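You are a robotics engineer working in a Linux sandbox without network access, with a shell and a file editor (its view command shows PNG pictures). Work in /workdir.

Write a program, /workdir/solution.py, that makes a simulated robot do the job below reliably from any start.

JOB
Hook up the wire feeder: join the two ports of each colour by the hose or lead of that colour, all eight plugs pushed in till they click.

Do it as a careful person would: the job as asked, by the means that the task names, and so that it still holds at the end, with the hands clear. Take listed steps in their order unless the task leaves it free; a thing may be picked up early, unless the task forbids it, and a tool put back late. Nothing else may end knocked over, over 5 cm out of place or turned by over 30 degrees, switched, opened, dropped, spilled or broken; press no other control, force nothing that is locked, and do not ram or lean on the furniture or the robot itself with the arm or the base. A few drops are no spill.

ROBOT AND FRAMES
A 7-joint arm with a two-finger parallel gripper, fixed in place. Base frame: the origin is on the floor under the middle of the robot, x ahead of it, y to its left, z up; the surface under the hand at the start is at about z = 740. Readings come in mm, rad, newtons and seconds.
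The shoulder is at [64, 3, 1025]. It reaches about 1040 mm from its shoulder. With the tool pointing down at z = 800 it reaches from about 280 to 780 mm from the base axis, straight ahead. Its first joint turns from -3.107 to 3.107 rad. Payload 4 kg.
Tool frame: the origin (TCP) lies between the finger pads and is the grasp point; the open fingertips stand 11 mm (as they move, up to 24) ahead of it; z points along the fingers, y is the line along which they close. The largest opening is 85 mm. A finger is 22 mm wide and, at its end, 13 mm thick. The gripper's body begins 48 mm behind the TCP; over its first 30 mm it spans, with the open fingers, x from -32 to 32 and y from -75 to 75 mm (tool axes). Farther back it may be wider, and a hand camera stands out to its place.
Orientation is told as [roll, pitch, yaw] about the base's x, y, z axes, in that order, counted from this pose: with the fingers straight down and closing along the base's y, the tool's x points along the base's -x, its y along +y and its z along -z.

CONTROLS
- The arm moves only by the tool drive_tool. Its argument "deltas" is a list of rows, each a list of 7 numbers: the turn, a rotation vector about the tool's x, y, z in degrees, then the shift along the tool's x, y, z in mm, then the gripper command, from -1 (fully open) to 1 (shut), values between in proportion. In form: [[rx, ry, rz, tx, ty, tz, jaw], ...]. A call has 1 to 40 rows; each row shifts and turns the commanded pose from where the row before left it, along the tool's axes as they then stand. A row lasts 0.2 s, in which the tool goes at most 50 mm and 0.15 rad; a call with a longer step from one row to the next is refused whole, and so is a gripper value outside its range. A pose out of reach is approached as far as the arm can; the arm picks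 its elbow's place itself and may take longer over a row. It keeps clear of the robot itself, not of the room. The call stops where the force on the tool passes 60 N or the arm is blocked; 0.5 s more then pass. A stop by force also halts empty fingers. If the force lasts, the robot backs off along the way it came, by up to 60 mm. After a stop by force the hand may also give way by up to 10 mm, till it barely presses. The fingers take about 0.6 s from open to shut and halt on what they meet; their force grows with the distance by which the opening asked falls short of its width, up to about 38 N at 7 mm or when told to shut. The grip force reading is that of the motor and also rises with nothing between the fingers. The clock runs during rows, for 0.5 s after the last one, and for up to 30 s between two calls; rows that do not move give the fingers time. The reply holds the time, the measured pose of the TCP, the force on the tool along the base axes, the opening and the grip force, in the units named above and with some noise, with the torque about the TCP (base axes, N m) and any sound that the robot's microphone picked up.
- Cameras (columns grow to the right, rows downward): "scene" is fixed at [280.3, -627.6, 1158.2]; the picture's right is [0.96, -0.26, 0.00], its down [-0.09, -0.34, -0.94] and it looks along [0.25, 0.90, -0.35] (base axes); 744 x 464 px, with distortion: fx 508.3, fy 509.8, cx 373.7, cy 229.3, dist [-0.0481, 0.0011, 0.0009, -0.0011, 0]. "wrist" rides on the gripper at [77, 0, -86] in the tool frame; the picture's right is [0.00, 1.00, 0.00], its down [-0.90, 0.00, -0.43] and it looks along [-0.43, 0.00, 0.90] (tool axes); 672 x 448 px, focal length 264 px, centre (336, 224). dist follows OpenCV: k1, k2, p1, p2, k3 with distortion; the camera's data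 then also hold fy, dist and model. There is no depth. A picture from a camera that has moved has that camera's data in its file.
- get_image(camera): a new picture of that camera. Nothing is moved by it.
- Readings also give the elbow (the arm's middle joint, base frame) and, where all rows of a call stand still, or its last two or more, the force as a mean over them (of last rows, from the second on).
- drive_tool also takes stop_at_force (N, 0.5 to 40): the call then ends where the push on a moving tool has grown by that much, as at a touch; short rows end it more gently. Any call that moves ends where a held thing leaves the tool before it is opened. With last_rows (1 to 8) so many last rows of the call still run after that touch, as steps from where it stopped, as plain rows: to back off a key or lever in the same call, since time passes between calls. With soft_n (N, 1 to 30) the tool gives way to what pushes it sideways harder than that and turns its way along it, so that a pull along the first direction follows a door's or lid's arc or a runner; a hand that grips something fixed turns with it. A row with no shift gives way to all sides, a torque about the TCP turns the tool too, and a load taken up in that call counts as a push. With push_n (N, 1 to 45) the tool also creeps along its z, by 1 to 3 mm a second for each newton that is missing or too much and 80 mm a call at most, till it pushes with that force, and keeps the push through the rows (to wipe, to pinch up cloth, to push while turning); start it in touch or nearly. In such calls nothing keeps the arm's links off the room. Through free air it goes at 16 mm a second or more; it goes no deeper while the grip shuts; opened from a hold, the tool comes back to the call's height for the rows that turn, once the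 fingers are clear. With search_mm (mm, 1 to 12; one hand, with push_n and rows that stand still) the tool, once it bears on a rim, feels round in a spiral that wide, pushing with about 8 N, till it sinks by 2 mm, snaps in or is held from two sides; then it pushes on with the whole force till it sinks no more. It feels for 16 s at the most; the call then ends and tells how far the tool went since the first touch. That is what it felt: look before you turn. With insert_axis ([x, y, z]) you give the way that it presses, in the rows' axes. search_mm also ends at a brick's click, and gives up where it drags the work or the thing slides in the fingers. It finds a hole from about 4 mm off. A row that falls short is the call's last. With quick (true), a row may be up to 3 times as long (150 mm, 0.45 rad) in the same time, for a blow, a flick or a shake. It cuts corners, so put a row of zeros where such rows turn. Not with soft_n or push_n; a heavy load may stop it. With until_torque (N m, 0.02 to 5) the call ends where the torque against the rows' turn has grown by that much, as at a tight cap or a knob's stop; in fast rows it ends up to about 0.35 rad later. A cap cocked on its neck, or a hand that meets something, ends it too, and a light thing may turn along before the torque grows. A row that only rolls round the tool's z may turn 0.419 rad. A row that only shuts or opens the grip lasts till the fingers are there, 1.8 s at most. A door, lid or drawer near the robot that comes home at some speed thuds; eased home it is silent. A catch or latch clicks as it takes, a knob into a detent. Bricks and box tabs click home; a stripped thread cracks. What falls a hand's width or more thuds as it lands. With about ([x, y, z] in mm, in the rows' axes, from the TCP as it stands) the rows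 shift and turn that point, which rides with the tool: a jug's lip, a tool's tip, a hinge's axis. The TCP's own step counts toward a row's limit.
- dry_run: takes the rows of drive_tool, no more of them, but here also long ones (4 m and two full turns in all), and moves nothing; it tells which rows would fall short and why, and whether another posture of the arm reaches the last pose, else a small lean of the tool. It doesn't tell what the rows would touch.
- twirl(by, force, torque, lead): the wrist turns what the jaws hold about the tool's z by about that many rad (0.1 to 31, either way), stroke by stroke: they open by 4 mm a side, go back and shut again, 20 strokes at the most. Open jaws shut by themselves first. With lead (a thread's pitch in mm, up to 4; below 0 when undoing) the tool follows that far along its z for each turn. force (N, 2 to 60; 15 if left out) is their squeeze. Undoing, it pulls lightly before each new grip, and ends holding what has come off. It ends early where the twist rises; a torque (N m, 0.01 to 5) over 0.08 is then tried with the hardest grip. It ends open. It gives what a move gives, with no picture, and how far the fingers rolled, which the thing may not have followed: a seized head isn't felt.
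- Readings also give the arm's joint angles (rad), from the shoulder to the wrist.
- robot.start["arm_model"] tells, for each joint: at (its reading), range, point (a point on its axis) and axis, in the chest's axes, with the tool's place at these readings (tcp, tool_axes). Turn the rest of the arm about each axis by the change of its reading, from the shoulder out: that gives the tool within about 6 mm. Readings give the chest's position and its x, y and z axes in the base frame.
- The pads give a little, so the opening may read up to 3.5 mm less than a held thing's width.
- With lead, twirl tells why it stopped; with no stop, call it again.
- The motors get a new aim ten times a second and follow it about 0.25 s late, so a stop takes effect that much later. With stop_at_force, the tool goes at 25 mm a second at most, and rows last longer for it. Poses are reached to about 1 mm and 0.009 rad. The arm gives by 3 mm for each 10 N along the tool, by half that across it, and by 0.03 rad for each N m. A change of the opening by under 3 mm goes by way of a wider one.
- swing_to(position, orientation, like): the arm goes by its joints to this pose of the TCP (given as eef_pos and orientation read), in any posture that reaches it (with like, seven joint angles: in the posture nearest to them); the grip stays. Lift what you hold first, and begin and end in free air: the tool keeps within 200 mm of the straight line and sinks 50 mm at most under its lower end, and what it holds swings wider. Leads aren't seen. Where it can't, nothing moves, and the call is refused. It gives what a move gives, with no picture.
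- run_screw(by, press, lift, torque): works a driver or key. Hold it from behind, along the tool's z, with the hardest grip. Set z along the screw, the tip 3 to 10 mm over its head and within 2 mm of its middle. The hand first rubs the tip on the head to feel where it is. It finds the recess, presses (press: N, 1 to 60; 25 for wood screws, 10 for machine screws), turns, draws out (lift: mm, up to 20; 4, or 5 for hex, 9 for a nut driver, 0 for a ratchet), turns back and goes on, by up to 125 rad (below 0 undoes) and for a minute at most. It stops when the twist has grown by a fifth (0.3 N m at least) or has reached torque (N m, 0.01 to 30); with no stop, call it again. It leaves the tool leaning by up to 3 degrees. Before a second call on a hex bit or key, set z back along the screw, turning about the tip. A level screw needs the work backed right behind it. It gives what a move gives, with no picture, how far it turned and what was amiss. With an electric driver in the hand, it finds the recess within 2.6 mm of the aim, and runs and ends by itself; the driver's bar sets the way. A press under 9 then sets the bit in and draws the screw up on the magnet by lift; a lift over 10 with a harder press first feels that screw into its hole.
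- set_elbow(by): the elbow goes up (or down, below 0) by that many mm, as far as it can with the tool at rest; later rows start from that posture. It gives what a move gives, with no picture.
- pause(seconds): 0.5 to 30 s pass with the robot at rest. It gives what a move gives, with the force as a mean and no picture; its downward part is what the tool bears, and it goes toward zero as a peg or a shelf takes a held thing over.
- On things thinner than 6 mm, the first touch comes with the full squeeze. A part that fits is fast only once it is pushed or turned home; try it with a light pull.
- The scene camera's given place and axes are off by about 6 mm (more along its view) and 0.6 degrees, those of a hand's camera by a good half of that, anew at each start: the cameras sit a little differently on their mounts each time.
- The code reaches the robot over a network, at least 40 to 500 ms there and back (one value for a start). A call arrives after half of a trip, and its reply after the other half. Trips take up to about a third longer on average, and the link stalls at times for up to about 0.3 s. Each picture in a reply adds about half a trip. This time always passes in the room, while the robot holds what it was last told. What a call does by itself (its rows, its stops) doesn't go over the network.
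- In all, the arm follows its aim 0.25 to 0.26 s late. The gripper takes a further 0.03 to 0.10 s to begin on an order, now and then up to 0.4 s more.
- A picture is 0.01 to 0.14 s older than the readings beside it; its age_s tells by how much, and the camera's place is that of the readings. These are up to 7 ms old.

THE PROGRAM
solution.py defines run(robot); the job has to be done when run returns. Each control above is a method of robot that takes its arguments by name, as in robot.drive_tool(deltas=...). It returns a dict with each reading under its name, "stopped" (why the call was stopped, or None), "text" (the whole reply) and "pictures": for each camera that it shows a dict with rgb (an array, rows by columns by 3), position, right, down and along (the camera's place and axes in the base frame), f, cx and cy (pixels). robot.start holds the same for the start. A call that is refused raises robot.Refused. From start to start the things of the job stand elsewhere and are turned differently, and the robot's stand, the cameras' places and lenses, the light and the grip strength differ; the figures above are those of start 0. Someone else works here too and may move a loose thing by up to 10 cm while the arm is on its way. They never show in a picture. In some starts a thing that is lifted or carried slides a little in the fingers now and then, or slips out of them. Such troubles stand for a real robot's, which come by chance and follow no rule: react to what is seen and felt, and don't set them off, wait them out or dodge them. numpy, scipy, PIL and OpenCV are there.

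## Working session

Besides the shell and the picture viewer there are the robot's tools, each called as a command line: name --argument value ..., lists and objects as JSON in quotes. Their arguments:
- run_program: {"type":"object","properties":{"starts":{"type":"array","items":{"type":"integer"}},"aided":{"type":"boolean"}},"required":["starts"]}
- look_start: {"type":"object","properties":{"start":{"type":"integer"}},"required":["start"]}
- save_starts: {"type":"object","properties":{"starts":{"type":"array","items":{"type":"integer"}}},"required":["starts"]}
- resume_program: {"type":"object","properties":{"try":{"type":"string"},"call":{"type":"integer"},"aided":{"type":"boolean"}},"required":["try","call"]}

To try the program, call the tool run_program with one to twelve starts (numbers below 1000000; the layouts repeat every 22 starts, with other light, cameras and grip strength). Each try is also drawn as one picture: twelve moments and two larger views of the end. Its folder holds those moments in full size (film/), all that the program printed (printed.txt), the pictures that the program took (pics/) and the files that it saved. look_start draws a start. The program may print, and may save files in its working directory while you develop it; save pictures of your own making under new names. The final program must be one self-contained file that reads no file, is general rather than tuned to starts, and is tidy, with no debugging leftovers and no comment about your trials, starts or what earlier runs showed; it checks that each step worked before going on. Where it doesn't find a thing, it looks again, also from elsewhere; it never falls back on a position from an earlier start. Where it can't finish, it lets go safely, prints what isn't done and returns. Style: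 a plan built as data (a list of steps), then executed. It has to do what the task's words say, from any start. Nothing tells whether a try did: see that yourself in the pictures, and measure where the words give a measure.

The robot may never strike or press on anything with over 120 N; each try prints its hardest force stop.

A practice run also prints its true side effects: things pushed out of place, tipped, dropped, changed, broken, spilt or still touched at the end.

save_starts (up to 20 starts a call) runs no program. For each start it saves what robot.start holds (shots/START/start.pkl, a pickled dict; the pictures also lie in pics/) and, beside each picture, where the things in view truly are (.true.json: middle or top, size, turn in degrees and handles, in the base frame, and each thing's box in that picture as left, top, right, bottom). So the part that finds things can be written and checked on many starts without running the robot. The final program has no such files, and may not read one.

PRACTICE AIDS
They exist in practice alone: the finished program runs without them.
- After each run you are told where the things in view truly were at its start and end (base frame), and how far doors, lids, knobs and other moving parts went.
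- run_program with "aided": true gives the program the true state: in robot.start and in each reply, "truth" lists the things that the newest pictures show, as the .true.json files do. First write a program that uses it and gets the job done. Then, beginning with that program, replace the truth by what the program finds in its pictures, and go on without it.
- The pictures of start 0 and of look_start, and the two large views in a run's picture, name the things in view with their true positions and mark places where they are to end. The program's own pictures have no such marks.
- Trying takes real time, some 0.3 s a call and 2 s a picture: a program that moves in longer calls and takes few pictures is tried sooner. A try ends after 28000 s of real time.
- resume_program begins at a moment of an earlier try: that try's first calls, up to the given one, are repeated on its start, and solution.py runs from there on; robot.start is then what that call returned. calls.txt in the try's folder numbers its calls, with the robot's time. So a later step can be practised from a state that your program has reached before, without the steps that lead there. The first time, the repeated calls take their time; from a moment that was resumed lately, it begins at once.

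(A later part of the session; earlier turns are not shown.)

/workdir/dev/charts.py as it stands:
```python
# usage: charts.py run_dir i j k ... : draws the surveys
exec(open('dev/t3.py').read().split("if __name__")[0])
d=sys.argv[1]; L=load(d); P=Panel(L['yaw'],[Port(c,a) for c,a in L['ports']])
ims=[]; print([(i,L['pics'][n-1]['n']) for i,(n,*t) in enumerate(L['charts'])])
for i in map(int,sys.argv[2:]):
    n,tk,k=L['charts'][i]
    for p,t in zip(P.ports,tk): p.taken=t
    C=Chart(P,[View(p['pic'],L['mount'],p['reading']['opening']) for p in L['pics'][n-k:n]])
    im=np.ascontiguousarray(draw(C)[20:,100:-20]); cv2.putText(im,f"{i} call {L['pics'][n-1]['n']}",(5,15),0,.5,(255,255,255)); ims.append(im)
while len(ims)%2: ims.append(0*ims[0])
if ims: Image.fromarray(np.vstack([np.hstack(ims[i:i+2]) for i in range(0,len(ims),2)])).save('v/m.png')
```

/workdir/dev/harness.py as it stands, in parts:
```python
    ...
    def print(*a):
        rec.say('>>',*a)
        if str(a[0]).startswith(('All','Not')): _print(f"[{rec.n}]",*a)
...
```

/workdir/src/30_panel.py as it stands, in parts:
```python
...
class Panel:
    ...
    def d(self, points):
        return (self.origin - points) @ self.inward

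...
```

```bash
cd /workdir && grep -n -B22 -A8 'snagged' runs/046_start31055/log.txt | cut -c1-210; grep -B14 'something is under' runs/046_start31055/log.txt | cut -c1-210; sed -i 's/^ims=\[\]; print/P.bench_tint=bench_tint([View(p["pic"],L["mount"],85) for p in L["pics"][:6]],P); ims=[]; print/' dev/charts.py; python3 dev/charts.py runs/046_start31055 0 1 7 8
```

```text
57-[42 96s] fit 1 (166, 49, 780.3) 0.2 0.65 err None
58-[42 96s] fit 1 (166, 49, 780.3) 0.2 0.65 err None
59-[42 96s] fit 1 (166, 46, 782.9) -19.1 0.51 err None
60-[42 96s] fit 1 (166, 67, 781.6) -24.5 0.72 err None
61-[42 96s] fit 1 (166, 46, 781.6) -39.6 0.02 err None
62-[42 96s] fit 1 (166, 67, 781.1) -24.3 0.7 err None
63-[42 96s] fit 1 (166, 65, 776.1) -5.1 0.26 err None
64-[42 96s] fit 1 (166, 49, 780.4) 0.1 0.65 err None
65-[42 96s] fit 1 (166, 50, 782.2) -6.9 0.3 err None
66-[42 96s] fit 1 (166, 49, 780.3) 0.2 0.65 err None
67-[42 96s] fit 1 (166, 49, 780.9) -3.9 0.35 err None
68-[42 96s] fit 1 (166, 49, 780.3) 0.2 0.65 err None
69-[42 96s] fit 1 (166, 49, 780.5) 0.0 0.7 err None
70-[42 96s] fit 1 (166, 71, 779.5) -3.7 0.3 err None
71-[42 96s] check_grip -> (array([16. , -0. , 11.5]), np.float64(-46.9))
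72-   43 102.0 drive 11 stop_at_force=8.0 p[590.4, 365.0, 780.1] o[-0.2, -35.9, 0.1] F[-0.1, -0.1, -1.3] w17.7 q6=-0.656 q7=-2.021 
73-   44 104.3 drive 8 stop_at_force=4 p[591.1, 363.3, 768.1] o[-0.2, -35.8, 0.1] F[1.5, -0.4, 1.8] w17.7 q6=-0.642 q7=-2.058 
74-[44 104s] regrip (165, 67, 749.4)
75-   45 107.3 drive 8  p[579.7, 362.4, 766.8] o[0.4, -11.9, 0.0] F[-0.5, -0.1, 0.2] w18.9 q6=-0.935 q7=-1.274 
76-[45 107s] hold -> (array([-1.5,  0. , 18.1]), np.float64(-11.9))
77-   46 112.5 drive 23 stop_at_force=8.0 p[590.6, 368.5, 798.0] o[0.1, -14.5, 0.7] F[-2.2, 0.5, -0.1] w14.6 q6=-0.962 q7=-1.257 stopped in row 23: the force on the tool changed by as much as was asked; the com
78-   47 118.3 drive 26 stop_at_force=8.0 p[580.9, 361.4, 766.9] o[0.0, -11.9, 0.0] F[0.3, 0.1, 0.6] w14.6 q6=-0.934 q7=-1.262 
79:[47 118s] >> connect: the hand or the lead has snagged
80-   48 119.4 drive 3 stop_at_force=3 p[580.7, 361.0, 766.0] o[0.0, -11.9, 0.0] F[0.8, -0.3, 0.8] w14.6 q6=-0.932 q7=-1.262 stopped in row 2: the force on the tool changed by as much as was asked; the commande
81-   49 120.4 drive 1  p[580.6, 361.0, 765.8] o[0.0, -11.9, 0.0] F[-0.3, 0.6, 0.7] w28.1 q6=-0.932 q7=-1.262 
82-   50 124.2 drive 16 stop_at_force=8.0 p[580.4, 362.0, 841.8] o[0.1, -11.9, 0.0] F[0.4, -0.1, -0.1] w28.1 q6=-1.066 q7=-1.185 
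83-   51 125.6 drive 4  p[551.2, 362.1, 877.5] o[0.2, -12.1, 0.0] F[-1.1, -0.4, 0.7] w28.1 q6=-1.093 q7=-1.22 
84-   52 127.2 drive 5  p[517.0, 427.6, 964.4] o[0.0, 8.0, -0.1] F[-0.1, 0.4, -0.5] w85.4 q6=-1.744 q7=-0.958 
85-   53 picture 15 wrist
86-   54 129.3 drive 6  p[515.1, 236.7, 963.3] o[0.1, 7.9, -0.1] F[0.5, 0.5, 0.5] w85.4 q6=-1.497 q7=-0.867 
87-   55 picture 16 wrist
   262 picture 66 wrist
[262 537s] chart_from -> b[(460, 149, 90), (87, 135, -84)]
[262 537s] plug_in ('blue', (87, 135, 749.2), '->', (30, 0, 780.2))
   263 542.7 drive 15  p[446.1, 281.5, 861.2] o[0.0, -11.9, -83.8] F[0.5, -0.1, 0.1] w27.7 q6=-1.119 q7=-2.531 
   264 picture 67 wrist
[264 543s] fit 1 (86, 135, 748.8) -1.5 0.81 err None
   265 544.5 drive 4  p[516.9, 288.8, 819.5] o[-0.1, -12.0, -85.3] F[0.0, -0.2, 1.1] w27.7 q6=-1.152 q7=-2.457 
   266 picture 68 wrist
[266 544s] fit 2 (86, 135, 749.1) -0.4 0.81 err None
[266 544s] measure -> ((86, 135, 749.2), 0, 'tilt', 12.0, 'w', 28.0, 'roll', 0.0, 'perch', True)
   267 546.0 drive 2  p[515.7, 287.7, 798.4] o[-0.1, -12.1, -86.3] F[-0.5, -0.1, 0.4] w27.7 q6=-1.108 q7=-2.487 
   268 547.0 drive 2  p[516.9, 288.3, 798.4] o[-0.1, -12.0, -86.3] F[0.2, 0.0, 0.4] w27.7 q6=-1.11 q7=-2.485 
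   269 548.7 drive 6 stop_at_force=4 p[518.4, 287.3, 783.9] o[0.4, -12.0, -86.4] F[2.1, 0.6, 1.4] w28.0 q6=-1.073 q7=-2.499 stopped in row 5: the force on the tool changed by as much as was asked; the commanded
[269 549s] come_down -> 18.1
[269 549s] >> connect: something is under the fingers beside the blue plug
[(0, 27), (1, 59), (2, 87), (3, 121), (4, 151), (5, 179), (6, 213), (7, 235), (8, 262), (9, 279), (10, 309)]
```

View /workdir/v/m.png

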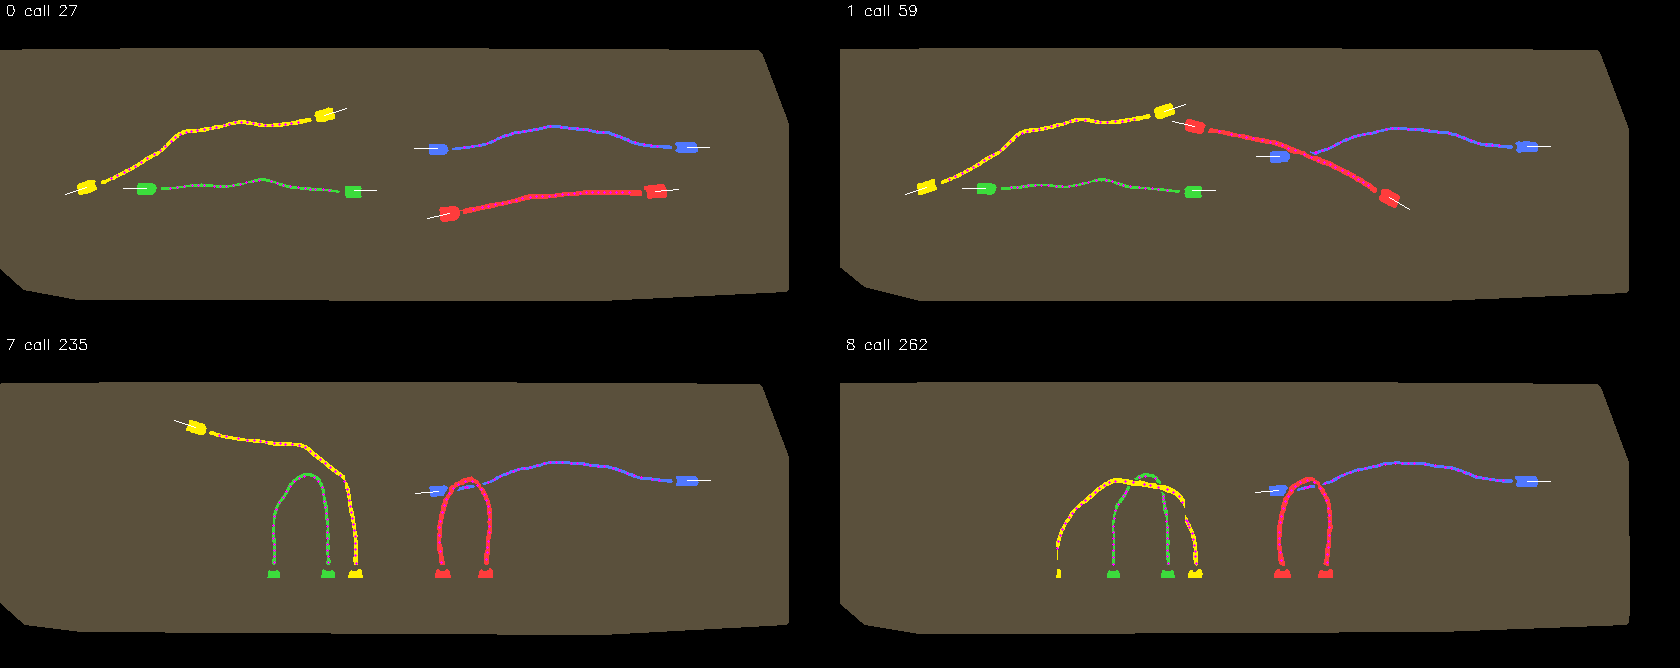

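```bash
cd /workdir && sed -n '/^class Plug/,/^def seated_plug/p' src/40_plug.py; grep -B24 'check_grip' runs/046_start31055/log.txt | head -12 | cut -c1-150; python3 - <<'E'
import glob,re
import numpy as np
allr=[]
for f in sorted(glob.glob('runs/03[6-9]_*/log.txt')+glob.glob('runs/04*/log.txt')):
    fits=[]; slid=0
    for l in open(f):
        if 'SLID' in l: slid=int(l.split()[-1])
        if 'picture' in l: fits=[]; pic=int(l.split()[2])
        m=re.search(r'fit 1 \((-?\d+), (-?\d+), ([\d.]+)\) (\S+) (\S+) err',l)
        if m: fits.append([float(x) for x in m.groups()])
        if 'check_grip' in l:
            F=np.array(fits); b=F[F[:,4].argmax()]; allr.append(b[4])
            if b[4]<=0.8 or len(F)>1 and F[0,4]>0.55: print(f.split('/')[1],pic,'slid',slid,len(F),'first',F[0,1:],'best',b[1:],l.split('->')[1].strip().replace('np.float64','').replace('array',''))
            slid=0
print(len(allr),np.percentile(allr,[0,1,5,25,50]))
E
```

```text
class Plug(namedtuple("Plug", "colour at yaw pitch")):
    """A plug. Its nose points along the yaw, and upward by the pitch."""

    @property
    def axes(self):
        return Rotation.from_euler("yz", [-self.pitch, self.yaw], degrees=True).as_matrix()

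    def changed(self, by):
        """Shifted along its own axes by the first three values; the last two add to yaw and pitch."""
        return Plug(self.colour, self.at + self.axes @ by[:3], self.yaw + by[3], self.pitch + by[4])


def plug_outline(view, plug):
    """The points of a plug, in its own axes, where a view sees its colour end; and their normals in the picture."""
    eye = (view.at - plug.at) @ plug.axes
    facing = np.degrees(np.arctan2(eye[2], eye[1]))
    grazing = np.degrees(np.arccos(min(BARREL_RADIUS / np.hypot(*eye[1:]), 1.0)))
    forward, parts = np.array([1.0, 0.0, 0.0]), []

    def spoke(turn):
        return np.roll(heading(facing + turn), 1)

    def arc(x, radius, turns, out, flare=0.0):
        parts.extend((x * forward + radius * spoke(turn), spoke(turn + 90), out * forward + flare * spoke(turn))
                     for turn in turns)

    for turn in (-grazing, grazing):
        parts.extend((x * forward + BARREL_RADIUS * spoke(turn), forward, spoke(turn)) for x in np.linspace(-10, 10, 9))
    arc(BARREL_HALF, BARREL_RADIUS, np.linspace(-50, 50, 9), 1.0)
    arc(-BOOT_END, 3.2, np.linspace(-35, 35, 4), 1.0)
    if eye[0] < -BARREL_HALF - 10:
        arc(-BARREL_HALF, 5.2, np.linspace(-50, 50, 6), -1.0)
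        arc(-BARREL_HALF + 0.7, BARREL_RADIUS - 0.3, (-130, -118, -106, 106, 118, 130), -1.0, 1.0)
    else:
        arc(-BARREL_HALF + 0.7, BARREL_RADIUS - 0.3, np.linspace(-50, 50, 9), -1.0)
    points, tangents, outs = (np.array(column) for column in zip(*parts))
    pixels, ahead, outside = (view.project(plug.at + (points + step) @ plug.axes.T) for step in (0, tangents, outs))
    normals = (ahead - pixels)[:, ::-1] * [1, -1] / np.maximum(distance(ahead, pixels), 1e-6)[:, None]
    return points, normals * np.sign(np.sum(normals * (outside - pixels), 1))[:, None]


def fit_plug(views, guess, spread, start=None):
    """Fits a plug to its outline in the views. The spread tells how far it may be off the guess.

    Gives the plug and the share of the outline that the pictures bear out.
    """
    change = np.zeros(5) if start is None else np.array(start, float)
    for reach, kind in ((7.0, View.chroma), (4.0, View.chroma), (2.5, View.contrast), (2.0, View.contrast)):
        plug, seen, count = guess.changed(change), [], 0
        for view in views:
            points, normals = plug_outline(view, plug)
            pixels = view.project(plug.at + points @ plug.axes.T)
            edges, falls = find_edges(kind(view, plug.colour), pixels, normals, reach)
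            good = falls > 6.0
            seen.append((view, points[good], normals[good], edges[good]))
            count += len(points)

        def misfit(values):
            moved = guess.changed(values)
            axes = moved.axes
            gaps = [np.sum(normals * (edges - view.project(moved.at + points @ axes.T)), 1)
                    for view, points, normals, edges in seen]
            return np.concatenate([0.7 * values / spread, *gaps])

        fit = least_squares(misfit, change, loss="soft_l1", f_scale=0.6, max_nfev=12)
        change = fit.x
    return guess.changed(change), float(np.sum(np.abs(fit.fun[5:]) < 1.2) / count)


def points_true(view, plug):
    """Tells whether the black boot of a plug is behind its barrel and the bright nose before it."""
    marks = [plug.at + grid(way * np.array([17, 19, 21]), (-1, 1), (3,)) @ plug.axes.T for way in (-1, 1)]
    boot, nose = (sample(view.value, view.project(points)).mean() for points in marks)
    return boot < 0.7 * nose


def seated_plug(panel, port, proud=0.0):
   40 94.8 drive 40 stop_at_force=8.0 p[592.4, 363.7, 800.3] o[-0.1, -27.0, 5.9] F[0.2, 0.3, -0.1] w17.7 q6=-0.7 q7=-1.538 
   41 96.4 drive 5 stop_at_force=8.0 p[594.8, 364.4, 798.3] o[0.1, -22.3, -0.1] F[-0.1, 0.6, 0.1] w17.7 q6=-0.817 q7=-1.457 
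   42 picture 14 wrist
[42 96s] fit 1 (166, 49, 780.3) 0.2 0.65 err None
[42 96s] fit 1 (166, 49, 780.3) 0.2 0.65 err None
[42 96s] fit 1 (166, 49, 780.3) 0.2 0.65 err None
[42 96s] fit 1 (166, 50, 779.9) 5.8 0.4 err None
[42 96s] fit 1 (166, 49, 779.9) 2.5 0.37 err None
[42 96s] fit 1 (166, 73, 779.3) 2.2 0.37 err None
[42 96s] fit 1 (166, 71, 779.6) -6.8 0.35 err None
[42 96s] fit 1 (166, 49, 780.3) 0.2 0.65 err None
[42 96s] fit 1 (166, 49, 780.3) 0.2 0.65 err None
036_start264 14 slid 0 7 first [ 4.800e+01  7.787e+02 -2.000e-01  7.700e-01] best [ 4.800e+01  7.787e+02 -2.000e-01  7.700e-01] (([-0.7,  0. , 18.6]), (-12.3))
036_start264 21 slid 0 7 first [5.600e+01 7.808e+02 5.000e-01 7.400e-01] best [5.600e+01 7.808e+02 5.000e-01 7.400e-01] (([ 1. , -0. , 16.3]), (-11.9))
036_start264 28 slid 0 7 first [ 5.000e+01  7.777e+02 -0.000e+00  7.400e-01] best [ 5.000e+01  7.777e+02 -0.000e+00  7.700e-01] (([ 0.2,  0. , 18.8]), (-12.2))
036_start264 35 slid 0 7 first [5.300e+01 7.772e+02 1.100e+00 7.700e-01] best [ 54.   777.4    0.9    0.79] (([-2.9,  0. , 20.6]), (-11.3))
036_start264 42 slid 0 7 first [5.400e+01 7.788e+02 4.000e-01 7.000e-01] best [5.400e+01 7.788e+02 4.000e-01 7.000e-01] (([-0.8,  0. , 18.5]), (-11.1))
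036_start264 49 slid 0 7 first [ 6.200e+01  7.797e+02 -1.300e+00  7.700e-01] best [ 6.100e+01  7.794e+02 -3.000e-01  7.900e-01] (([ 4.3,  0. , 18.6]), (-22.6))
036_start264 56 slid 0 7 first [5.400e+01 7.785e+02 1.000e-01 7.700e-01] best [5.400e+01 7.783e+02 2.000e-01 8.100e-01] (([-1.4,  0. , 18.9]), (-11.9))
036_start265 21 slid 0 7 first [5.500e+01 7.793e+02 1.000e-01 7.200e-01] best [5.500e+01 7.793e+02 1.000e-01 7.200e-01] (([-1. ,  0. , 18.8]), (-12.2))
036_start265 28 slid 0 7 first [ 5.200e+01  7.804e+02 -8.000e-01  7.000e-01] best [ 5.200e+01  7.804e+02 -8.000e-01  7.000e-01] (([ 1.6,  0. , 17.5]), (-12.7))
036_start265 56 slid 0 7 first [ 5.6e+01  7.8e+02 -2.0e-01  7.7e-01] best [ 5.6e+01  7.8e+02 -2.0e-01  7.7e-01] (([ 0.9,  0. , 17.4]), (-12.4))
036_start265 68 slid 0 7 first [ 5.600e+01  7.798e+02 -3.000e-01  7.700e-01] best [ 5.600e+01  7.797e+02 -4.000e-01  7.900e-01] (([ 1.7,  0. , 17. ]), (-12.6))
036_start267 14 slid 0 7 first [4.900e+01 7.797e+02 2.000e-01 7.700e-01] best [4.900e+01 7.797e+02 2.000e-01 7.700e-01] (([ 0.1, -0. , 17.4]), (-11.8))
036_start267 108 slid 0 7 first [ 5.500e+01  7.809e+02 -5.000e-01  7.900e-01] best [ 5.500e+01  7.809e+02 -5.000e-01  7.900e-01] (([-0.6, -0. , 16.2]), (-12.7))
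036_start268 14 slid 0 7 first [5.000e+01 7.775e+02 4.000e-01 7.400e-01] best [5.000e+01 7.775e+02 4.000e-01 7.400e-01] (([-0., -0., 19.]), (-11.5))
036_start268 28 slid 0 7 first [4.900e+01 7.793e+02 4.000e-01 7.200e-01] best [4.900e+01 7.793e+02 4.000e-01 7.200e-01] (([-0.3,  0. , 18.9]), (-11.9))
036_start268 35 slid 0 7 first [5.30e+01 7.77e+02 4.80e+00 7.40e-01] best [ 52.   776.8    5.1    0.79] (([-1.7, -0. , 23.6]), (-7.2))
036_start268 61 slid 0 7 first [ 5.600e+01  7.792e+02 -1.000e-01  7.700e-01] best [ 5.600e+01  7.792e+02 -1.000e-01  7.700e-01] (([ 1.3, -0. , 17.6]), (-12.1))
036_start268 73 slid 0 7 first [ 5.700e+01  7.783e+02 -4.000e-01  7.900e-01] best [ 5.700e+01  7.783e+02 -4.000e-01  7.900e-01] (([ 1.3, -0. , 18. ]), (-12.8))
036_start271 73 slid 0 7 first [5.300e+01 7.787e+02 5.000e-01 7.200e-01] best [5.300e+01 7.787e+02 5.000e-01 7.200e-01] (([-2.7, -0. , 18.9]), (-11.6))
036_start276 55 slid 0 7 first [ 5.000e+01  7.786e+02 -1.000e-01  7.900e-01] best [ 5.000e+01  7.786e+02 -1.000e-01  7.900e-01] (([ 0.1, -0. , 17.3]), (-12.3))
036_start276 74 slid 0 7 first [ 5.7e+01  7.8e+02 -7.0e-01  7.4e-01] best [ 5.700e+01  7.799e+02 -6.000e-01  7.700e-01] (([ 1.4, -0. , 17.1]), (-12.8))
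036_start279 32 slid 0 7 first [5.000e+01 7.768e+02 3.000e-01 7.700e-01] best [ 51.   777.     0.     0.79] (([-1. , -0. , 18.9]), (-12.1))
036_start279 67 slid 0 7 first [ 5.40e+01  7.79e+02 -1.00e-01  7.90e-01] best [ 5.40e+01  7.79e+02 -1.00e-01  7.90e-01] (([ 0.5, -0. , 17.7]), (-12.5))
036_start281 14 slid 0 7 first [ 4.900e+01  7.815e+02 -7.000e-01  7.000e-01] best [ 4.900e+01  7.815e+02 -7.000e-01  7.000e-01] (([ 0.6, -0. , 17. ]), (-12.7))
036_start281 26 slid 0 7 first [5.600e+01 7.795e+02 1.000e-01 7.700e-01] best [5.600e+01 7.795e+02 1.000e-01 7.700e-01] (([ 1. , -0. , 17.1]), (-11.9))
036_start281 33 slid 0 7 first [ 5.100e+01  7.788e+02 -2.000e-01  7.200e-01] best [ 5.100e+01  7.788e+02 -2.000e-01  7.200e-01] (([ 0.3, -0. , 17.6]), (-12.1))
036_start281 78 slid 0 7 first [ 5.600e+01  7.793e+02 -9.000e-01  7.400e-01] best [ 5.600e+01  7.793e+02 -9.000e-01  7.400e-01] (([ 0.2, -0. , 16.7]), (-12.8))
036_start283 26 slid 0 7 first [ 5.400e+01  7.786e+02 -5.000e-01  7.200e-01] best [ 5.400e+01  7.786e+02 -5.000e-01  7.200e-01] (([ 0.2,  0. , 18. ]), (-12.6))
036_start283 33 slid 0 7 first [ 5.700e+01  7.801e+02 -4.000e-01  7.200e-01] best [ 5.700e+01  7.801e+02 -4.000e-01  7.700e-01] (([ 1.5, -0. , 16.9]), (-12.5))
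036_start283 45 slid 0 7 first [ 5.600e+01  7.793e+02 -7.000e-01  7.000e-01] best [ 5.600e+01  7.791e+02 -6.000e-01  7.200e-01] (([ 0.2, -0. , 17.6]), (-12.6))
036_start283 52 slid 0 7 first [ 4.900e+01  7.779e+02 -1.000e-01  7.700e-01] best [ 4.900e+01  7.779e+02 -1.000e-01  7.700e-01] (([ 0.2,  0. , 18.5]), (-11.8))
036_start283 59 slid 0 7 first [ 5.500e+01  7.777e+02 -2.000e-01  7.700e-01] best [ 5.500e+01  7.777e+02 -2.000e-01  7.700e-01] (([ 1.4, -0. , 18.4]), (-12.4))
036_start305 26 slid 0 7 first [ 5.50e+01  7.79e+02 -3.00e-01  7.00e-01] best [ 5.500e+01  7.791e+02 -4.000e-01  7.200e-01] (([-0.1, -0. , 17.7]), (-12.1))
036_start305 45 slid 0 7 first [ 5.600e+01  7.796e+02 -4.000e-01  7.000e-01] best [ 5.600e+01  7.796e+02 -4.000e-01  7.000e-01] (([ 0.3, -0. , 17.6]), (-12.5))
036_start305 52 slid 0 7 first [5.300e+01 7.783e+02 1.000e-01 7.700e-01] best [5.300e+01 7.783e+02 1.000e-01 7.700e-01] (([-0.2, -0. , 18.6]), (-12.1))
036_start327 21 slid 0 7 first [ 5.500e+01  7.814e+02 -4.000e-01  7.200e-01] best [ 5.500e+01  7.814e+02 -4.000e-01  7.200e-01] (([-1. , -0. , 17.1]), (-12.2))
036_start327 28 slid 0 7 first [ 5.600e+01  7.797e+02 -5.000e-01  7.700e-01] best [ 5.600e+01  7.796e+02 -4.000e-01  7.900e-01] (([ 0.9,  0. , 16.9]), (-12.2))
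036_start327 40 slid 0 7 first [5.500e+01 7.801e+02 0.000e+00 7.000e-01] best [5.500e+01 7.801e+02 0.000e+00 7.000e-01] (([-1.3,  0. , 17.2]), (-12.2))
037_start330 14 slid 0 7 first [ 4.900e+01  7.796e+02 -2.000e-01  7.900e-01] best [ 4.900e+01  7.796e+02 -2.000e-01  7.900e-01] (([-0.4,  0. , 17.8]), (-11.9))
037_start330 34 slid 0 7 first [4.400e+01 7.765e+02 8.600e+00 6.700e-01] best [4.600e+01 7.787e+02 7.000e-01 8.100e-01] (([-9.3,  0. , 20.1]), (-11.1))
037_start330 41 slid 0 7 first [ 5.100e+01  7.789e+02 -1.000e-01  7.700e-01] best [ 5.100e+01  7.789e+02 -1.000e-01  7.700e-01] (([ 0.7,  0. , 17. ]), (-12.1))
037_start330 48 slid 0 7 first [ 5.000e+01  7.797e+02 -1.000e-01  7.400e-01] best [ 5.000e+01  7.797e+02 -1.000e-01  7.400e-01] (([-0.9,  0. , 17.9]), (-12.4))
037_start330 60 slid 0 7 first [ 5.600e+01  7.798e+02 -5.000e-01  7.400e-01] best [ 5.600e+01  7.798e+02 -5.000e-01  7.400e-01] (([ 1.5,  0. , 16.9]), (-12.4))
037_start330 67 slid 0 7 first [ 5.500e+01  7.802e+02 -5.000e-01  7.700e-01] best [ 5.500e+01  7.802e+02 -5.000e-01  7.700e-01] (([-1.3,  0. , 16.8]), (-12.6))
037_start330 74 slid 0 7 first [ 5.500e+01  7.802e+02 -0.000e+00  7.700e-01] best [ 5.500e+01  7.803e+02 -1.000e-01  7.900e-01] (([ 0.9,  0. , 17.6]), (-22.2))
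037_start333 14 slid 0 7 first [ 5.000e+01  7.792e+02 -0.000e+00  7.700e-01] best [ 5.000e+01  7.792e+02 -0.000e+00  7.700e-01] (([ 0.1,  0. , 18.7]), (-12.0))
037_start333 21 slid 0 7 first [5.000e+01 7.787e+02 1.600e+00 7.400e-01] best [5.000e+01 7.787e+02 1.600e+00 7.400e-01] (([-0.5,  0. , 18.7]), (-10.5))
037_start333 42 slid 0 7 first [5.000e+01 7.794e+02 1.000e-01 7.400e-01] best [5.000e+01 7.794e+02 1.000e-01 7.400e-01] (([ 1. ,  0. , 18.1]), (-11.9))
037_start333 49 slid 0 7 first [5.800e+01 7.785e+02 3.000e-01 7.700e-01] best [5.800e+01 7.785e+02 2.000e-01 7.900e-01] (([ 1.9,  0. , 17.7]), (-11.7))
037_start333 82 slid 0 7 first [5.500e+01 7.792e+02 1.000e-01 7.200e-01] best [5.500e+01 7.792e+02 1.000e-01 7.200e-01] (([ 0.2,  0. , 17.9]), (-11.9))
037_start336 18 slid 0 7 first [ 5.000e+01  7.775e+02 -6.000e+00  6.500e-01] best [ 5.000e+01  7.775e+02 -6.000e+00  6.500e-01] (([-0.1, -0. , 21.4]), (-17.6))
037_start336 25 slid 0 7 first [4.800e+01 7.781e+02 0.000e+00 6.000e-01] best [4.800e+01 7.781e+02 0.000e+00 6.000e-01] (([-2.6, -0. , 19.1]), (-12.4))
037_start336 32 slid 0 7 first [5.300e+01 7.781e+02 4.000e-01 7.700e-01] best [5.300e+01 7.781e+02 4.000e-01 7.700e-01] (([-0.6, -0. , 18.7]), (-11.9))
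037_start336 39 slid 0 7 first [5.000e+01 7.786e+02 3.000e-01 7.900e-01] best [5.000e+01 7.786e+02 3.000e-01 7.900e-01] (([ 0.3, -0. , 18.2]), (-11.6))
037_start336 53 slid 0 7 first [5.400e+01 7.785e+02 5.000e-01 7.400e-01] best [5.400e+01 7.785e+02 5.000e-01 7.400e-01] (([ 0.3, -0. , 18.2]), (-11.5))
037_start338 14 slid 0 7 first [ 5.10e+01  7.79e+02 -3.00e-01  7.90e-01] best [ 5.100e+01  7.789e+02 -3.000e-01  8.100e-01] (([ 1.7, -0. , 16.6]), (-5.2))
037_start338 21 slid 0 7 first [ 5.100e+01  7.786e+02 -1.000e-01  7.900e-01] best [ 5.100e+01  7.786e+02 -1.000e-01  7.900e-01] (([ 0.9, -0. , 17.5]), (-12.2))
037_start338 28 slid 0 7 first [ 5.7e+01  7.8e+02 -7.0e-01  7.9e-01] best [ 5.7e+01  7.8e+02 -7.0e-01  7.9e-01] (([ 1.6, -0. , 17.5]), (-12.6))
037_start338 47 slid 0 7 first [5.00e+01 7.79e+02 4.00e-01 7.40e-01] best [5.000e+01 7.791e+02 2.000e-01 7.700e-01] (([-0.5,  0. , 18.4]), (-12.0))
037_start338 54 slid 0 7 first [ 5.500e+01  7.792e+02 -1.000e-01  6.500e-01] best [ 5.500e+01  7.792e+02 -1.000e-01  6.500e-01] (([-0.5,  0. , 17.8]), (-12.0))
037_start338 61 slid 0 7 first [ 5.400e+01  7.795e+02 -1.000e-01  7.400e-01] best [ 5.400e+01  7.795e+02 -1.000e-01  7.400e-01] (([-1.9, -0. , 20.9]), (-12.1))
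037_start340 14 slid 0 7 first [ 5.100e+01  7.779e+02 -2.000e-01  6.700e-01] best [ 5.100e+01  7.779e+02 -2.000e-01  6.700e-01] (([-0.6, -0. , 17.3]), (-5.0))
037_start340 21 slid 0 7 first [5.000e+01 7.794e+02 9.000e-01 6.700e-01] best [5.000e+01 7.794e+02 9.000e-01 6.700e-01] (([-0.1, -0. , 17.8]), (-10.9))
037_start340 43 slid 0 7 first [ 5.500e+01  7.782e+02 -4.000e-01  7.000e-01] best [ 5.500e+01  7.781e+02 -3.000e-01  7.200e-01] (([-0. , -0. , 18.1]), (-12.0))
037_start340 50 slid 0 7 first [ 5.000e+01  7.791e+02 -6.000e-01  7.200e-01] best [ 5.000e+01  7.791e+02 -6.000e-01  7.200e-01] (([ 0.7, -0. , 18. ]), (-12.7))
037_start340 57 slid 0 7 first [ 4.900e+01  7.789e+02 -1.000e+00  6.500e-01] best [ 4.900e+01  7.789e+02 -1.000e+00  6.500e-01] (([ 0. , -0. , 18.3]), (-12.7))
037_start340 64 slid 0 7 first [ 5.600e+01  7.787e+02 -2.000e-01  7.400e-01] best [ 5.600e+01  7.787e+02 -2.000e-01  7.400e-01] (([ 2.3, -0. , 18.2]), (-12.3))
037_start342 29 slid 0 7 first [ 5.100e+01  7.809e+02 -9.000e-01  7.400e-01] best [ 51.   780.8   -0.9    0.79] (([-0.3, -0. , 16.7]), (-12.7))
< truncated lines 158-309 >
...t [ 5.400e+01  7.794e+02 -2.000e-01  7.900e-01] best [ 5.400e+01  7.794e+02 -2.000e-01  7.900e-01] (([ 1.3,  0. , 17.4]), (-12.1))
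040_start405 64 slid 0 21 first [ 5.500e+01  7.791e+02 -8.000e-01  6.700e-01] best [ 5.500e+01  7.791e+02 -8.000e-01  6.700e-01] (([-1.7,  0. , 17.5]), (-12.8))
040_start405 78 slid 0 21 first [5.200e+01 7.788e+02 1.100e+00 7.400e-01] best [5.300e+01 7.793e+02 7.000e-01 7.700e-01] (([-2.8,  0. , 18.8]), (-11.7))
040_start407 26 slid 0 10 first [ 49.   779.1    1.3    0.79] best [ 50.   779.7    1.     0.81] (([-5.8, -0. , 19.6]), (-11.3))
040_start407 33 slid 0 21 first [5.100e+01 7.783e+02 4.000e-01 7.200e-01] best [5.100e+01 7.782e+02 5.000e-01 7.400e-01] (([-0.2,  0. , 17.8]), (-4.3))
040_start410 14 slid 0 21 first [ 5.000e+01  7.794e+02 -0.000e+00  7.400e-01] best [ 5.000e+01  7.794e+02 -0.000e+00  7.400e-01] (([ 0.7,  0. , 17.8]), (-12.1))
040_start410 21 slid 0 21 first [ 6.100e+01  7.798e+02 -0.000e+00  7.400e-01] best [ 6.100e+01  7.798e+02 -0.000e+00  7.400e-01] (([ 2.2,  0. , 17.3]), (-12.5))
040_start410 28 slid 0 21 first [ 5.200e+01  7.792e+02 -3.000e-01  6.700e-01] best [ 5.200e+01  7.793e+02 -4.000e-01  7.000e-01] (([ 0. ,  0. , 17.6]), (-12.6))
040_start410 35 slid 0 21 first [5.600e+01 7.807e+02 2.000e-01 7.200e-01] best [5.600e+01 7.807e+02 2.000e-01 7.400e-01] (([ 0.4,  0. , 18.2]), (-12.0))
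040_start410 61 slid 0 21 first [ 5.600e+01  7.786e+02 -4.000e-01  7.700e-01] best [ 5.600e+01  7.786e+02 -4.000e-01  7.700e-01] (([ 0.1,  0. , 17.5]), (-12.2))
040_start410 83 slid 0 21 first [ 5.500e+01  7.786e+02 -4.000e-01  7.200e-01] best [ 5.500e+01  7.785e+02 -3.000e-01  7.400e-01] (([ 0.3,  0. , 17.5]), (-12.5))
040_start411 44 slid 0 21 first [5.400e+01 7.774e+02 5.000e-01 7.400e-01] best [5.400e+01 7.774e+02 5.000e-01 7.400e-01] (([ 0.2,  0. , 20. ]), (-11.6))
040_start413 14 slid 0 21 first [5.00e+01 7.79e+02 4.00e+00 7.40e-01] best [5.000e+01 7.788e+02 4.100e+00 7.700e-01] (([-0.4, -0. , 19.3]), (-8.1))
040_start413 26 slid 0 21 first [5.400e+01 7.803e+02 1.700e+00 7.400e-01] best [5.400e+01 7.803e+02 1.700e+00 7.400e-01] (([-1.3,  0. , 18.1]), (-10.5))
040_start413 33 slid 0 21 first [ 5.000e+01  7.784e+02 -2.000e-01  7.000e-01] best [ 5.000e+01  7.784e+02 -3.000e-01  7.200e-01] (([-1.4,  0. , 18.7]), (-12.3))
040_start413 45 slid 0 21 first [ 5.500e+01  7.786e+02 -6.000e-01  7.400e-01] best [ 5.500e+01  7.786e+02 -6.000e-01  7.400e-01] (([-0.4, -0. , 18.2]), (-12.2))
040_start413 52 slid 0 2 first [5.400e+01 7.736e+02 1.000e+00 7.700e-01] best [5.500e+01 7.737e+02 5.000e-01 8.800e-01] (([ 2.1, -0. , 24.3]), (-21.7))
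040_start413 83 slid 0 21 first [ 5.600e+01  7.786e+02 -5.000e-01  7.400e-01] best [ 5.600e+01  7.786e+02 -5.000e-01  7.400e-01] (([-0.3,  0. , 17.6]), (-12.2))
040_start415 14 slid 0 21 first [ 5.100e+01  7.792e+02 -5.000e-01  7.000e-01] best [ 5.100e+01  7.792e+02 -5.000e-01  7.000e-01] (([ 0.2,  0. , 17.8]), (-12.4))
040_start415 26 slid 0 21 first [5.500e+01 7.802e+02 1.000e-01 7.200e-01] best [5.500e+01 7.802e+02 1.000e-01 7.200e-01] (([ 0.8,  0. , 17.2]), (-12.1))
040_start415 33 slid 0 21 first [ 5.600e+01  7.792e+02 -5.000e-01  7.900e-01] best [ 5.600e+01  7.792e+02 -5.000e-01  7.900e-01] (([ 0.6,  0. , 17.4]), (-12.3))
040_start415 45 slid 0 21 first [ 5.700e+01  7.791e+02 -5.000e-01  7.200e-01] best [ 5.700e+01  7.791e+02 -5.000e-01  7.200e-01] (([ 0.5,  0. , 16.9]), (-12.0))
040_start415 52 slid 0 21 first [ 4.900e+01  7.786e+02 -0.000e+00  6.700e-01] best [4.900e+01 7.784e+02 2.000e-01 7.000e-01] (([-0.9,  0. , 18.7]), (-12.0))
040_start415 64 slid 0 21 first [ 5.50e+01  7.78e+02 -2.00e-01  7.20e-01] best [ 5.500e+01  7.779e+02 -1.000e-01  7.900e-01] (([ 0.6,  0. , 18.3]), (-12.1))
040_start416 14 slid 0 21 first [4.900e+01 7.786e+02 1.000e-01 7.000e-01] best [4.900e+01 7.788e+02 0.000e+00 7.200e-01] (([-0.5,  0. , 18.2]), (-11.9))
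040_start416 21 slid 0 21 first [5.700e+01 7.775e+02 2.000e-01 7.700e-01] best [5.700e+01 7.775e+02 2.000e-01 7.700e-01] (([ 1.4,  0. , 18. ]), (-11.8))
040_start416 28 slid 0 21 first [ 5.000e+01  7.794e+02 -4.000e-01  7.000e-01] best [ 4.900e+01  7.793e+02 -2.000e-01  7.200e-01] (([-0.8,  0. , 18.4]), (-11.8))
040_start416 40 slid 0 21 first [ 5.400e+01  7.802e+02 -2.000e-01  6.300e-01] best [ 5.400e+01  7.801e+02 -0.000e+00  6.700e-01] (([-1.8,  0. , 18.3]), (-11.9))
040_start416 47 slid 0 21 first [ 5.40e+01  7.79e+02 -1.00e-01  7.70e-01] best [ 5.40e+01  7.79e+02 -1.00e-01  7.70e-01] (([ 0.8,  0. , 17.6]), (-12.0))
040_start416 54 slid 0 21 first [ 5.400e+01  7.799e+02 -2.000e-01  7.400e-01] best [ 5.400e+01  7.799e+02 -2.000e-01  7.400e-01] (([ 0.1,  0. , 17.4]), (-12.4))
040_start416 61 slid 0 21 first [ 5.400e+01  7.793e+02 -7.000e-01  7.400e-01] best [ 5.500e+01  7.794e+02 -8.000e-01  7.700e-01] (([ 0.1,  0. , 17.5]), (-12.8))
040_start417 14 slid 0 21 first [4.800e+01 7.791e+02 9.000e-01 7.400e-01] best [4.800e+01 7.792e+02 8.000e-01 7.700e-01] (([ 0.5, -0. , 20.7]), (-11.4))
040_start417 43 slid 0 21 first [4.900e+01 7.772e+02 3.000e-01 6.300e-01] best [4.900e+01 7.772e+02 3.000e-01 6.300e-01] (([-2.7, -0. , 19.5]), (-12.0))
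040_start417 50 slid 0 4 first [5.500e+01 7.781e+02 7.000e-01 7.900e-01] best [5.500e+01 7.781e+02 7.000e-01 8.100e-01] (([ 0.7, -0. , 20.5]), (-11.5))
040_start417 57 slid 0 21 first [ 55.   779.7    0.     0.79] best [ 55.   779.7    0.     0.79] (([ 1. , -0. , 17.8]), (-12.3))
040_start417 69 slid 0 21 first [5.400e+01 7.776e+02 0.000e+00 7.200e-01] best [5.400e+01 7.776e+02 0.000e+00 7.200e-01] (([-1.8, -0. , 18.5]), (-11.8))
044_start288964 14 slid 0 21 first [ 4.900e+01  7.779e+02 -2.000e-01  7.400e-01] best [ 4.900e+01  7.779e+02 -2.000e-01  7.400e-01] (([-1. , -0. , 17.2]), (-5.0))
044_start288964 21 slid 0 21 first [5.200e+01 7.787e+02 1.000e-01 6.300e-01] best [5.200e+01 7.787e+02 1.000e-01 6.300e-01] (([-2.3, -0. , 21.5]), (-12.1))
044_start288964 28 slid 0 21 first [ 5.100e+01  7.791e+02 -4.000e-01  7.700e-01] best [ 5.100e+01  7.792e+02 -6.000e-01  7.900e-01] (([ 0.8, -0. , 20. ]), (-12.5))
044_start288964 35 slid 0 21 first [5.300e+01 7.784e+02 2.000e-01 7.700e-01] best [5.300e+01 7.783e+02 2.000e-01 7.900e-01] (([-1. , -0. , 21.2]), (-11.8))
044_start288964 42 slid 0 21 first [ 5.600e+01  7.789e+02 -2.000e-01  7.400e-01] best [ 5.600e+01  7.789e+02 -2.000e-01  7.400e-01] (([ 1.1, -0. , 17.3]), (-12.2))
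044_start288964 59 slid 0 21 first [ 5.500e+01  7.785e+02 -0.000e+00  7.200e-01] best [ 5.500e+01  7.785e+02 -0.000e+00  7.200e-01] (([-0.4, -0. , 18. ]), (-12.1))
045_start288964 6 slid 0 21 first [ 4.900e+01  7.798e+02 -5.000e-01  6.700e-01] best [ 4.900e+01  7.798e+02 -5.000e-01  6.700e-01] (([ 0.2, -0. , 17.4]), (-12.8))
045_start288964 20 slid 0 21 first [ 5.60e+01  7.79e+02 -1.00e-01  7.90e-01] best [ 5.60e+01  7.79e+02 -1.00e-01  7.90e-01] (([ 1.7, -0. , 17.3]), (-12.2))
045_start288964 37 slid 0 21 first [ 5.400e+01  7.793e+02 -1.000e-01  7.700e-01] best [ 5.400e+01  7.793e+02 -1.000e-01  7.700e-01] (([-1. , -0. , 18.1]), (-12.4))
046_start143471 14 slid 0 21 first [5.000e+01 7.781e+02 1.000e+00 7.400e-01] best [5.00e+01 7.78e+02 9.00e-01 7.70e-01] (([-0.2,  0. , 18.9]), (-11.3))
046_start143471 26 slid 0 8 first [5.300e+01 7.781e+02 3.000e-01 7.900e-01] best [5.300e+01 7.783e+02 1.000e-01 8.400e-01] (([-1.2,  0. , 19.2]), (-11.9))
046_start143471 39 slid 0 21 first [4.900e+01 7.781e+02 5.100e+00 6.500e-01] best [4.90e+01 7.78e+02 5.20e+00 7.00e-01] (([-0.2,  0. , 21.4]), (-16.9))
046_start143471 72 slid 0 21 first [ 5.300e+01  7.786e+02 -1.000e-01  7.200e-01] best [ 5.300e+01  7.786e+02 -1.000e-01  7.200e-01] (([-0.5,  0. , 18.1]), (-11.9))
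046_start143471 89 slid 0 21 first [ 5.500e+01  7.783e+02 -7.000e-01  7.200e-01] best [ 5.500e+01  7.783e+02 -7.000e-01  7.200e-01] (([ 0.2, -0. , 17.8]), (-12.6))
046_start173778 14 slid 0 21 first [ 4.800e+01  7.793e+02 -1.000e-01  7.700e-01] best [ 4.800e+01  7.793e+02 -1.000e-01  7.900e-01] (([-1.5,  0. , 18.7]), (-12.2))
046_start173778 42 slid 0 21 first [5.200e+01 7.784e+02 1.000e-01 7.900e-01] best [5.200e+01 7.784e+02 1.000e-01 7.900e-01] (([-2.4,  0. , 18.6]), (-11.4))
046_start309506 14 slid 0 21 first [4.900e+01 7.778e+02 2.000e-01 7.700e-01] best [4.900e+01 7.778e+02 2.000e-01 7.700e-01] (([-0.9,  0. , 17.7]), (-5.1))
046_start309506 28 slid 0 3 first [4.900e+01 7.778e+02 4.000e-01 7.700e-01] best [4.900e+01 7.772e+02 7.000e-01 8.600e-01] (([-0.8, -0. , 19.2]), (-10.8))
046_start309506 55 slid 0 21 first [5.500e+01 7.784e+02 1.000e-01 7.700e-01] best [5.500e+01 7.784e+02 1.000e-01 7.700e-01] (([ 0.3, -0. , 18.2]), (-12.3))
046_start309506 74 slid 0 21 first [ 5.600e+01  7.793e+02 -5.000e-01  7.000e-01] best [ 5.600e+01  7.793e+02 -5.000e-01  7.000e-01] (([-0.5,  0. , 17.9]), (-12.7))
046_start31055 14 slid 0 21 first [4.900e+01 7.803e+02 2.000e-01 6.500e-01] best [ 6.700e+01  7.816e+02 -2.450e+01  7.200e-01] (([16. , -0. , 11.5]), (-46.9))
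046_start31055 29 slid 0 21 first [ 5.700e+01  7.802e+02 -1.900e+00  6.700e-01] best [ 5.700e+01  7.802e+02 -1.900e+00  7.000e-01] (([ 0.3, -0. , 17.7]), (-13.9))
046_start31055 36 slid 0 21 first [ 5.000e+01  7.779e+02 -1.000e-01  7.900e-01] best [ 5.000e+01  7.779e+02 -1.000e-01  7.900e-01] (([ 0.9, -0. , 18.7]), (-12.4))
046_start31055 75 slid 0 21 first [5.500e+01 7.799e+02 1.000e-01 7.200e-01] best [5.500e+01 7.797e+02 2.000e-01 7.400e-01] (([ 0.4,  0. , 19.2]), (-21.7))
046_start31055 82 slid 0 21 first [ 5.500e+01  7.788e+02 -3.000e-01  7.900e-01] best [ 5.500e+01  7.788e+02 -3.000e-01  7.900e-01] (([ 1.6,  0. , 17.5]), (-12.2))
046_start347662 38 slid 0 21 first [5.000e+01 7.768e+02 5.000e-01 6.700e-01] best [4.900e+01 7.765e+02 6.000e-01 7.000e-01] (([-0.5,  0. , 19.3]), (-11.1))
046_start347662 45 slid 0 21 first [5.500e+01 7.768e+02 1.000e+00 7.700e-01] best [ 55.   776.9    1.     0.79] (([-0.7,  0. , 19.6]), (-11.2))
046_start347662 52 slid 0 21 first [ 5.400e+01  7.786e+02 -4.000e-01  7.700e-01] best [ 5.400e+01  7.786e+02 -4.000e-01  7.700e-01] (([-0.6,  0. , 17.5]), (-12.1))
046_start347662 64 slid 0 21 first [ 5.50e+01  7.79e+02 -2.00e-01  7.40e-01] best [5.500e+01 7.786e+02 2.000e-01 7.700e-01] (([ 0.2,  0. , 18.3]), (-12.0))
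046_start531864 28 slid 0 21 first [ 5.000e+01  7.781e+02 -3.000e-01  7.200e-01] best [ 5.000e+01  7.781e+02 -3.000e-01  7.200e-01] (([-0.5,  0. , 18.3]), (-12.2))
046_start531864 35 slid 0 21 first [5.400e+01 7.779e+02 2.000e-01 7.400e-01] best [5.400e+01 7.779e+02 2.000e-01 7.400e-01] (([-1.,  0., 19.]), (-11.6))
046_start537643 21 slid 0 21 first [5.500e+01 7.799e+02 4.700e+00 7.700e-01] best [5.500e+01 7.799e+02 4.700e+00 7.700e-01] (([-0.8, -0. , 18. ]), (-7.4))
046_start537643 28 slid 0 21 first [ 5.100e+01  7.807e+02 -4.000e-01  7.200e-01] best [ 5.100e+01  7.807e+02 -4.000e-01  7.200e-01] (([ 0. , -0. , 17.4]), (-12.2))
046_start537643 35 slid 0 21 first [5.500e+01 7.801e+02 2.000e-01 7.900e-01] best [5.500e+01 7.801e+02 2.000e-01 7.900e-01] (([-0.6, -0. , 18.7]), (-12.2))
046_start537643 56 slid 0 21 first [5.700e+01 7.801e+02 4.000e-01 7.900e-01] best [5.700e+01 7.801e+02 4.000e-01 7.900e-01] (([ 0.1, -0. , 17.1]), (-11.7))
046_start537643 68 slid 0 21 first [5.500e+01 7.792e+02 9.000e-01 7.200e-01] best [5.500e+01 7.792e+02 1.000e+00 7.400e-01] (([-1.1,  0. , 17.3]), (-11.2))
046_start616195 21 slid 0 21 first [5.500e+01 7.792e+02 9.000e-01 7.700e-01] best [5.500e+01 7.792e+02 9.000e-01 7.700e-01] (([-1.2, -0. , 17. ]), (-11.8))
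046_start616195 28 slid 0 21 first [ 54.   780.2    3.4    0.79] best [ 54.   780.2    3.4    0.79] (([-1.2, -0. , 16.6]), (-12.4))
046_start616195 40 slid 0 21 first [ 5.300e+01  7.806e+02 -2.000e-01  7.200e-01] best [ 5.400e+01  7.806e+02 -3.000e-01  7.400e-01] (([-1.9, -0. , 16.5]), (-12.1))
046_start616195 47 slid 0 21 first [ 5.400e+01  7.791e+02 -3.000e-01  7.900e-01] best [ 5.400e+01  7.791e+02 -3.000e-01  7.900e-01] (([-0.2, -0. , 17.2]), (-12.0))
046_start616195 64 slid 0 21 first [5.300e+01 7.809e+02 7.000e-01 7.700e-01] best [5.300e+01 7.808e+02 6.000e-01 7.900e-01] (([-1.1, -0. , 17.3]), (-11.6))
046_start671636 14 slid 0 21 first [5.000e+01 7.804e+02 1.800e+00 7.700e-01] best [5.000e+01 7.804e+02 1.800e+00 7.700e-01] (([ 0.5, -0. , 16.8]), (-10.0))
046_start671636 28 slid 0 21 first [5.000e+01 7.807e+02 2.000e-01 7.900e-01] best [5.000e+01 7.807e+02 2.000e-01 7.900e-01] (([ 0.8, -0. , 16.7]), (-11.9))
046_start671636 35 slid 0 21 first [5.500e+01 7.798e+02 2.400e+00 7.400e-01] best [5.500e+01 7.798e+02 2.400e+00 7.400e-01] (([-0.7, -0. , 17. ]), (-10.2))
046_start671636 42 slid 0 21 first [5.500e+01 7.799e+02 2.000e-01 7.000e-01] best [5.5e+01 7.8e+02 2.0e-01 7.4e-01] (([-0.6,  0. , 18.3]), (-21.9))
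046_start671636 49 slid 0 21 first [ 5.600e+01  7.805e+02 -5.000e-01  7.900e-01] best [ 5.600e+01  7.805e+02 -5.000e-01  7.900e-01] (([ 0.5, -0. , 16.8]), (-12.4))
046_start816688 35 slid 0 2 first [ 53.   778.     1.4    0.79] best [ 53.   778.1    1.4    0.81] (([-2. ,  0. , 20.4]), (-11.1))
046_start95772 18 slid 0 21 first [ 4.90e+01  7.79e+02 -5.30e+00  6.50e-01] best [ 4.90e+01  7.79e+02 -5.30e+00  6.50e-01] (([-1.8,  0. , 19.6]), (-17.4))
046_start95772 25 slid 0 21 first [5.500e+01 7.777e+02 1.000e-01 7.900e-01] best [5.500e+01 7.777e+02 1.000e-01 7.900e-01] (([ 0.7,  0. , 18.2]), (-11.9))
046_start95772 32 slid 0 21 first [5.100e+01 7.787e+02 4.000e-01 7.400e-01] best [5.100e+01 7.787e+02 4.000e-01 7.400e-01] (([ 1.1,  0. , 17.5]), (-11.7))
046_start95772 39 slid 0 21 first [5.600e+01 7.799e+02 1.000e-01 6.500e-01] best [5.600e+01 7.799e+02 1.000e-01 6.500e-01] (([-0.3,  0. , 17.4]), (-12.0))
046_start95772 60 slid 0 21 first [ 5.500e+01  7.805e+02 -5.000e-01  6.500e-01] best [ 5.500e+01  7.805e+02 -5.000e-01  7.000e-01] (([-0.9,  0. , 17. ]), (-12.2))
046_start95772 77 slid 0 11 first [ 5.600e+01  7.801e+02 -5.000e-01  7.900e-01] best [ 5.5e+01  7.8e+02 -4.0e-01  8.4e-01] (([ 0.8,  0. , 16.7]), (-12.4))
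046_start96075 14 slid 0 21 first [5.000e+01 7.779e+02 2.000e-01 7.700e-01] best [5.000e+01 7.779e+02 2.000e-01 7.700e-01] (([ 1.2,  0. , 18.2]), (-12.0))
046_start96075 21 slid 0 21 first [5.300e+01 7.784e+02 7.000e-01 6.500e-01] best [5.200e+01 7.782e+02 8.000e-01 6.700e-01] (([-3. ,  0. , 19.7]), (-11.2))
046_start96075 28 slid 0 21 first [4.900e+01 7.795e+02 2.000e-01 7.200e-01] best [4.900e+01 7.795e+02 2.000e-01 7.200e-01] (([ 0.8,  0. , 18.3]), (-12.1))
046_start96075 35 slid 0 21 first [5.600e+01 7.787e+02 6.000e-01 7.200e-01] best [5.600e+01 7.787e+02 6.000e-01 7.200e-01] (([ 0.8,  0. , 18.8]), (-11.8))
046_start96075 56 slid 0 21 first [ 5.600e+01  7.789e+02 -4.000e-01  7.700e-01] best [ 5.600e+01  7.789e+02 -4.000e-01  7.700e-01] (([ 0.8,  0. , 17.4]), (-12.3))
046_start96075 68 slid 0 21 first [ 5.600e+01  7.784e+02 -3.000e-01  7.700e-01] best [ 5.600e+01  7.784e+02 -2.000e-01  7.900e-01] (([ 2. ,  0. , 17.6]), (-12.0))
735 [0.56 0.63 0.67 0.77 0.84]
```

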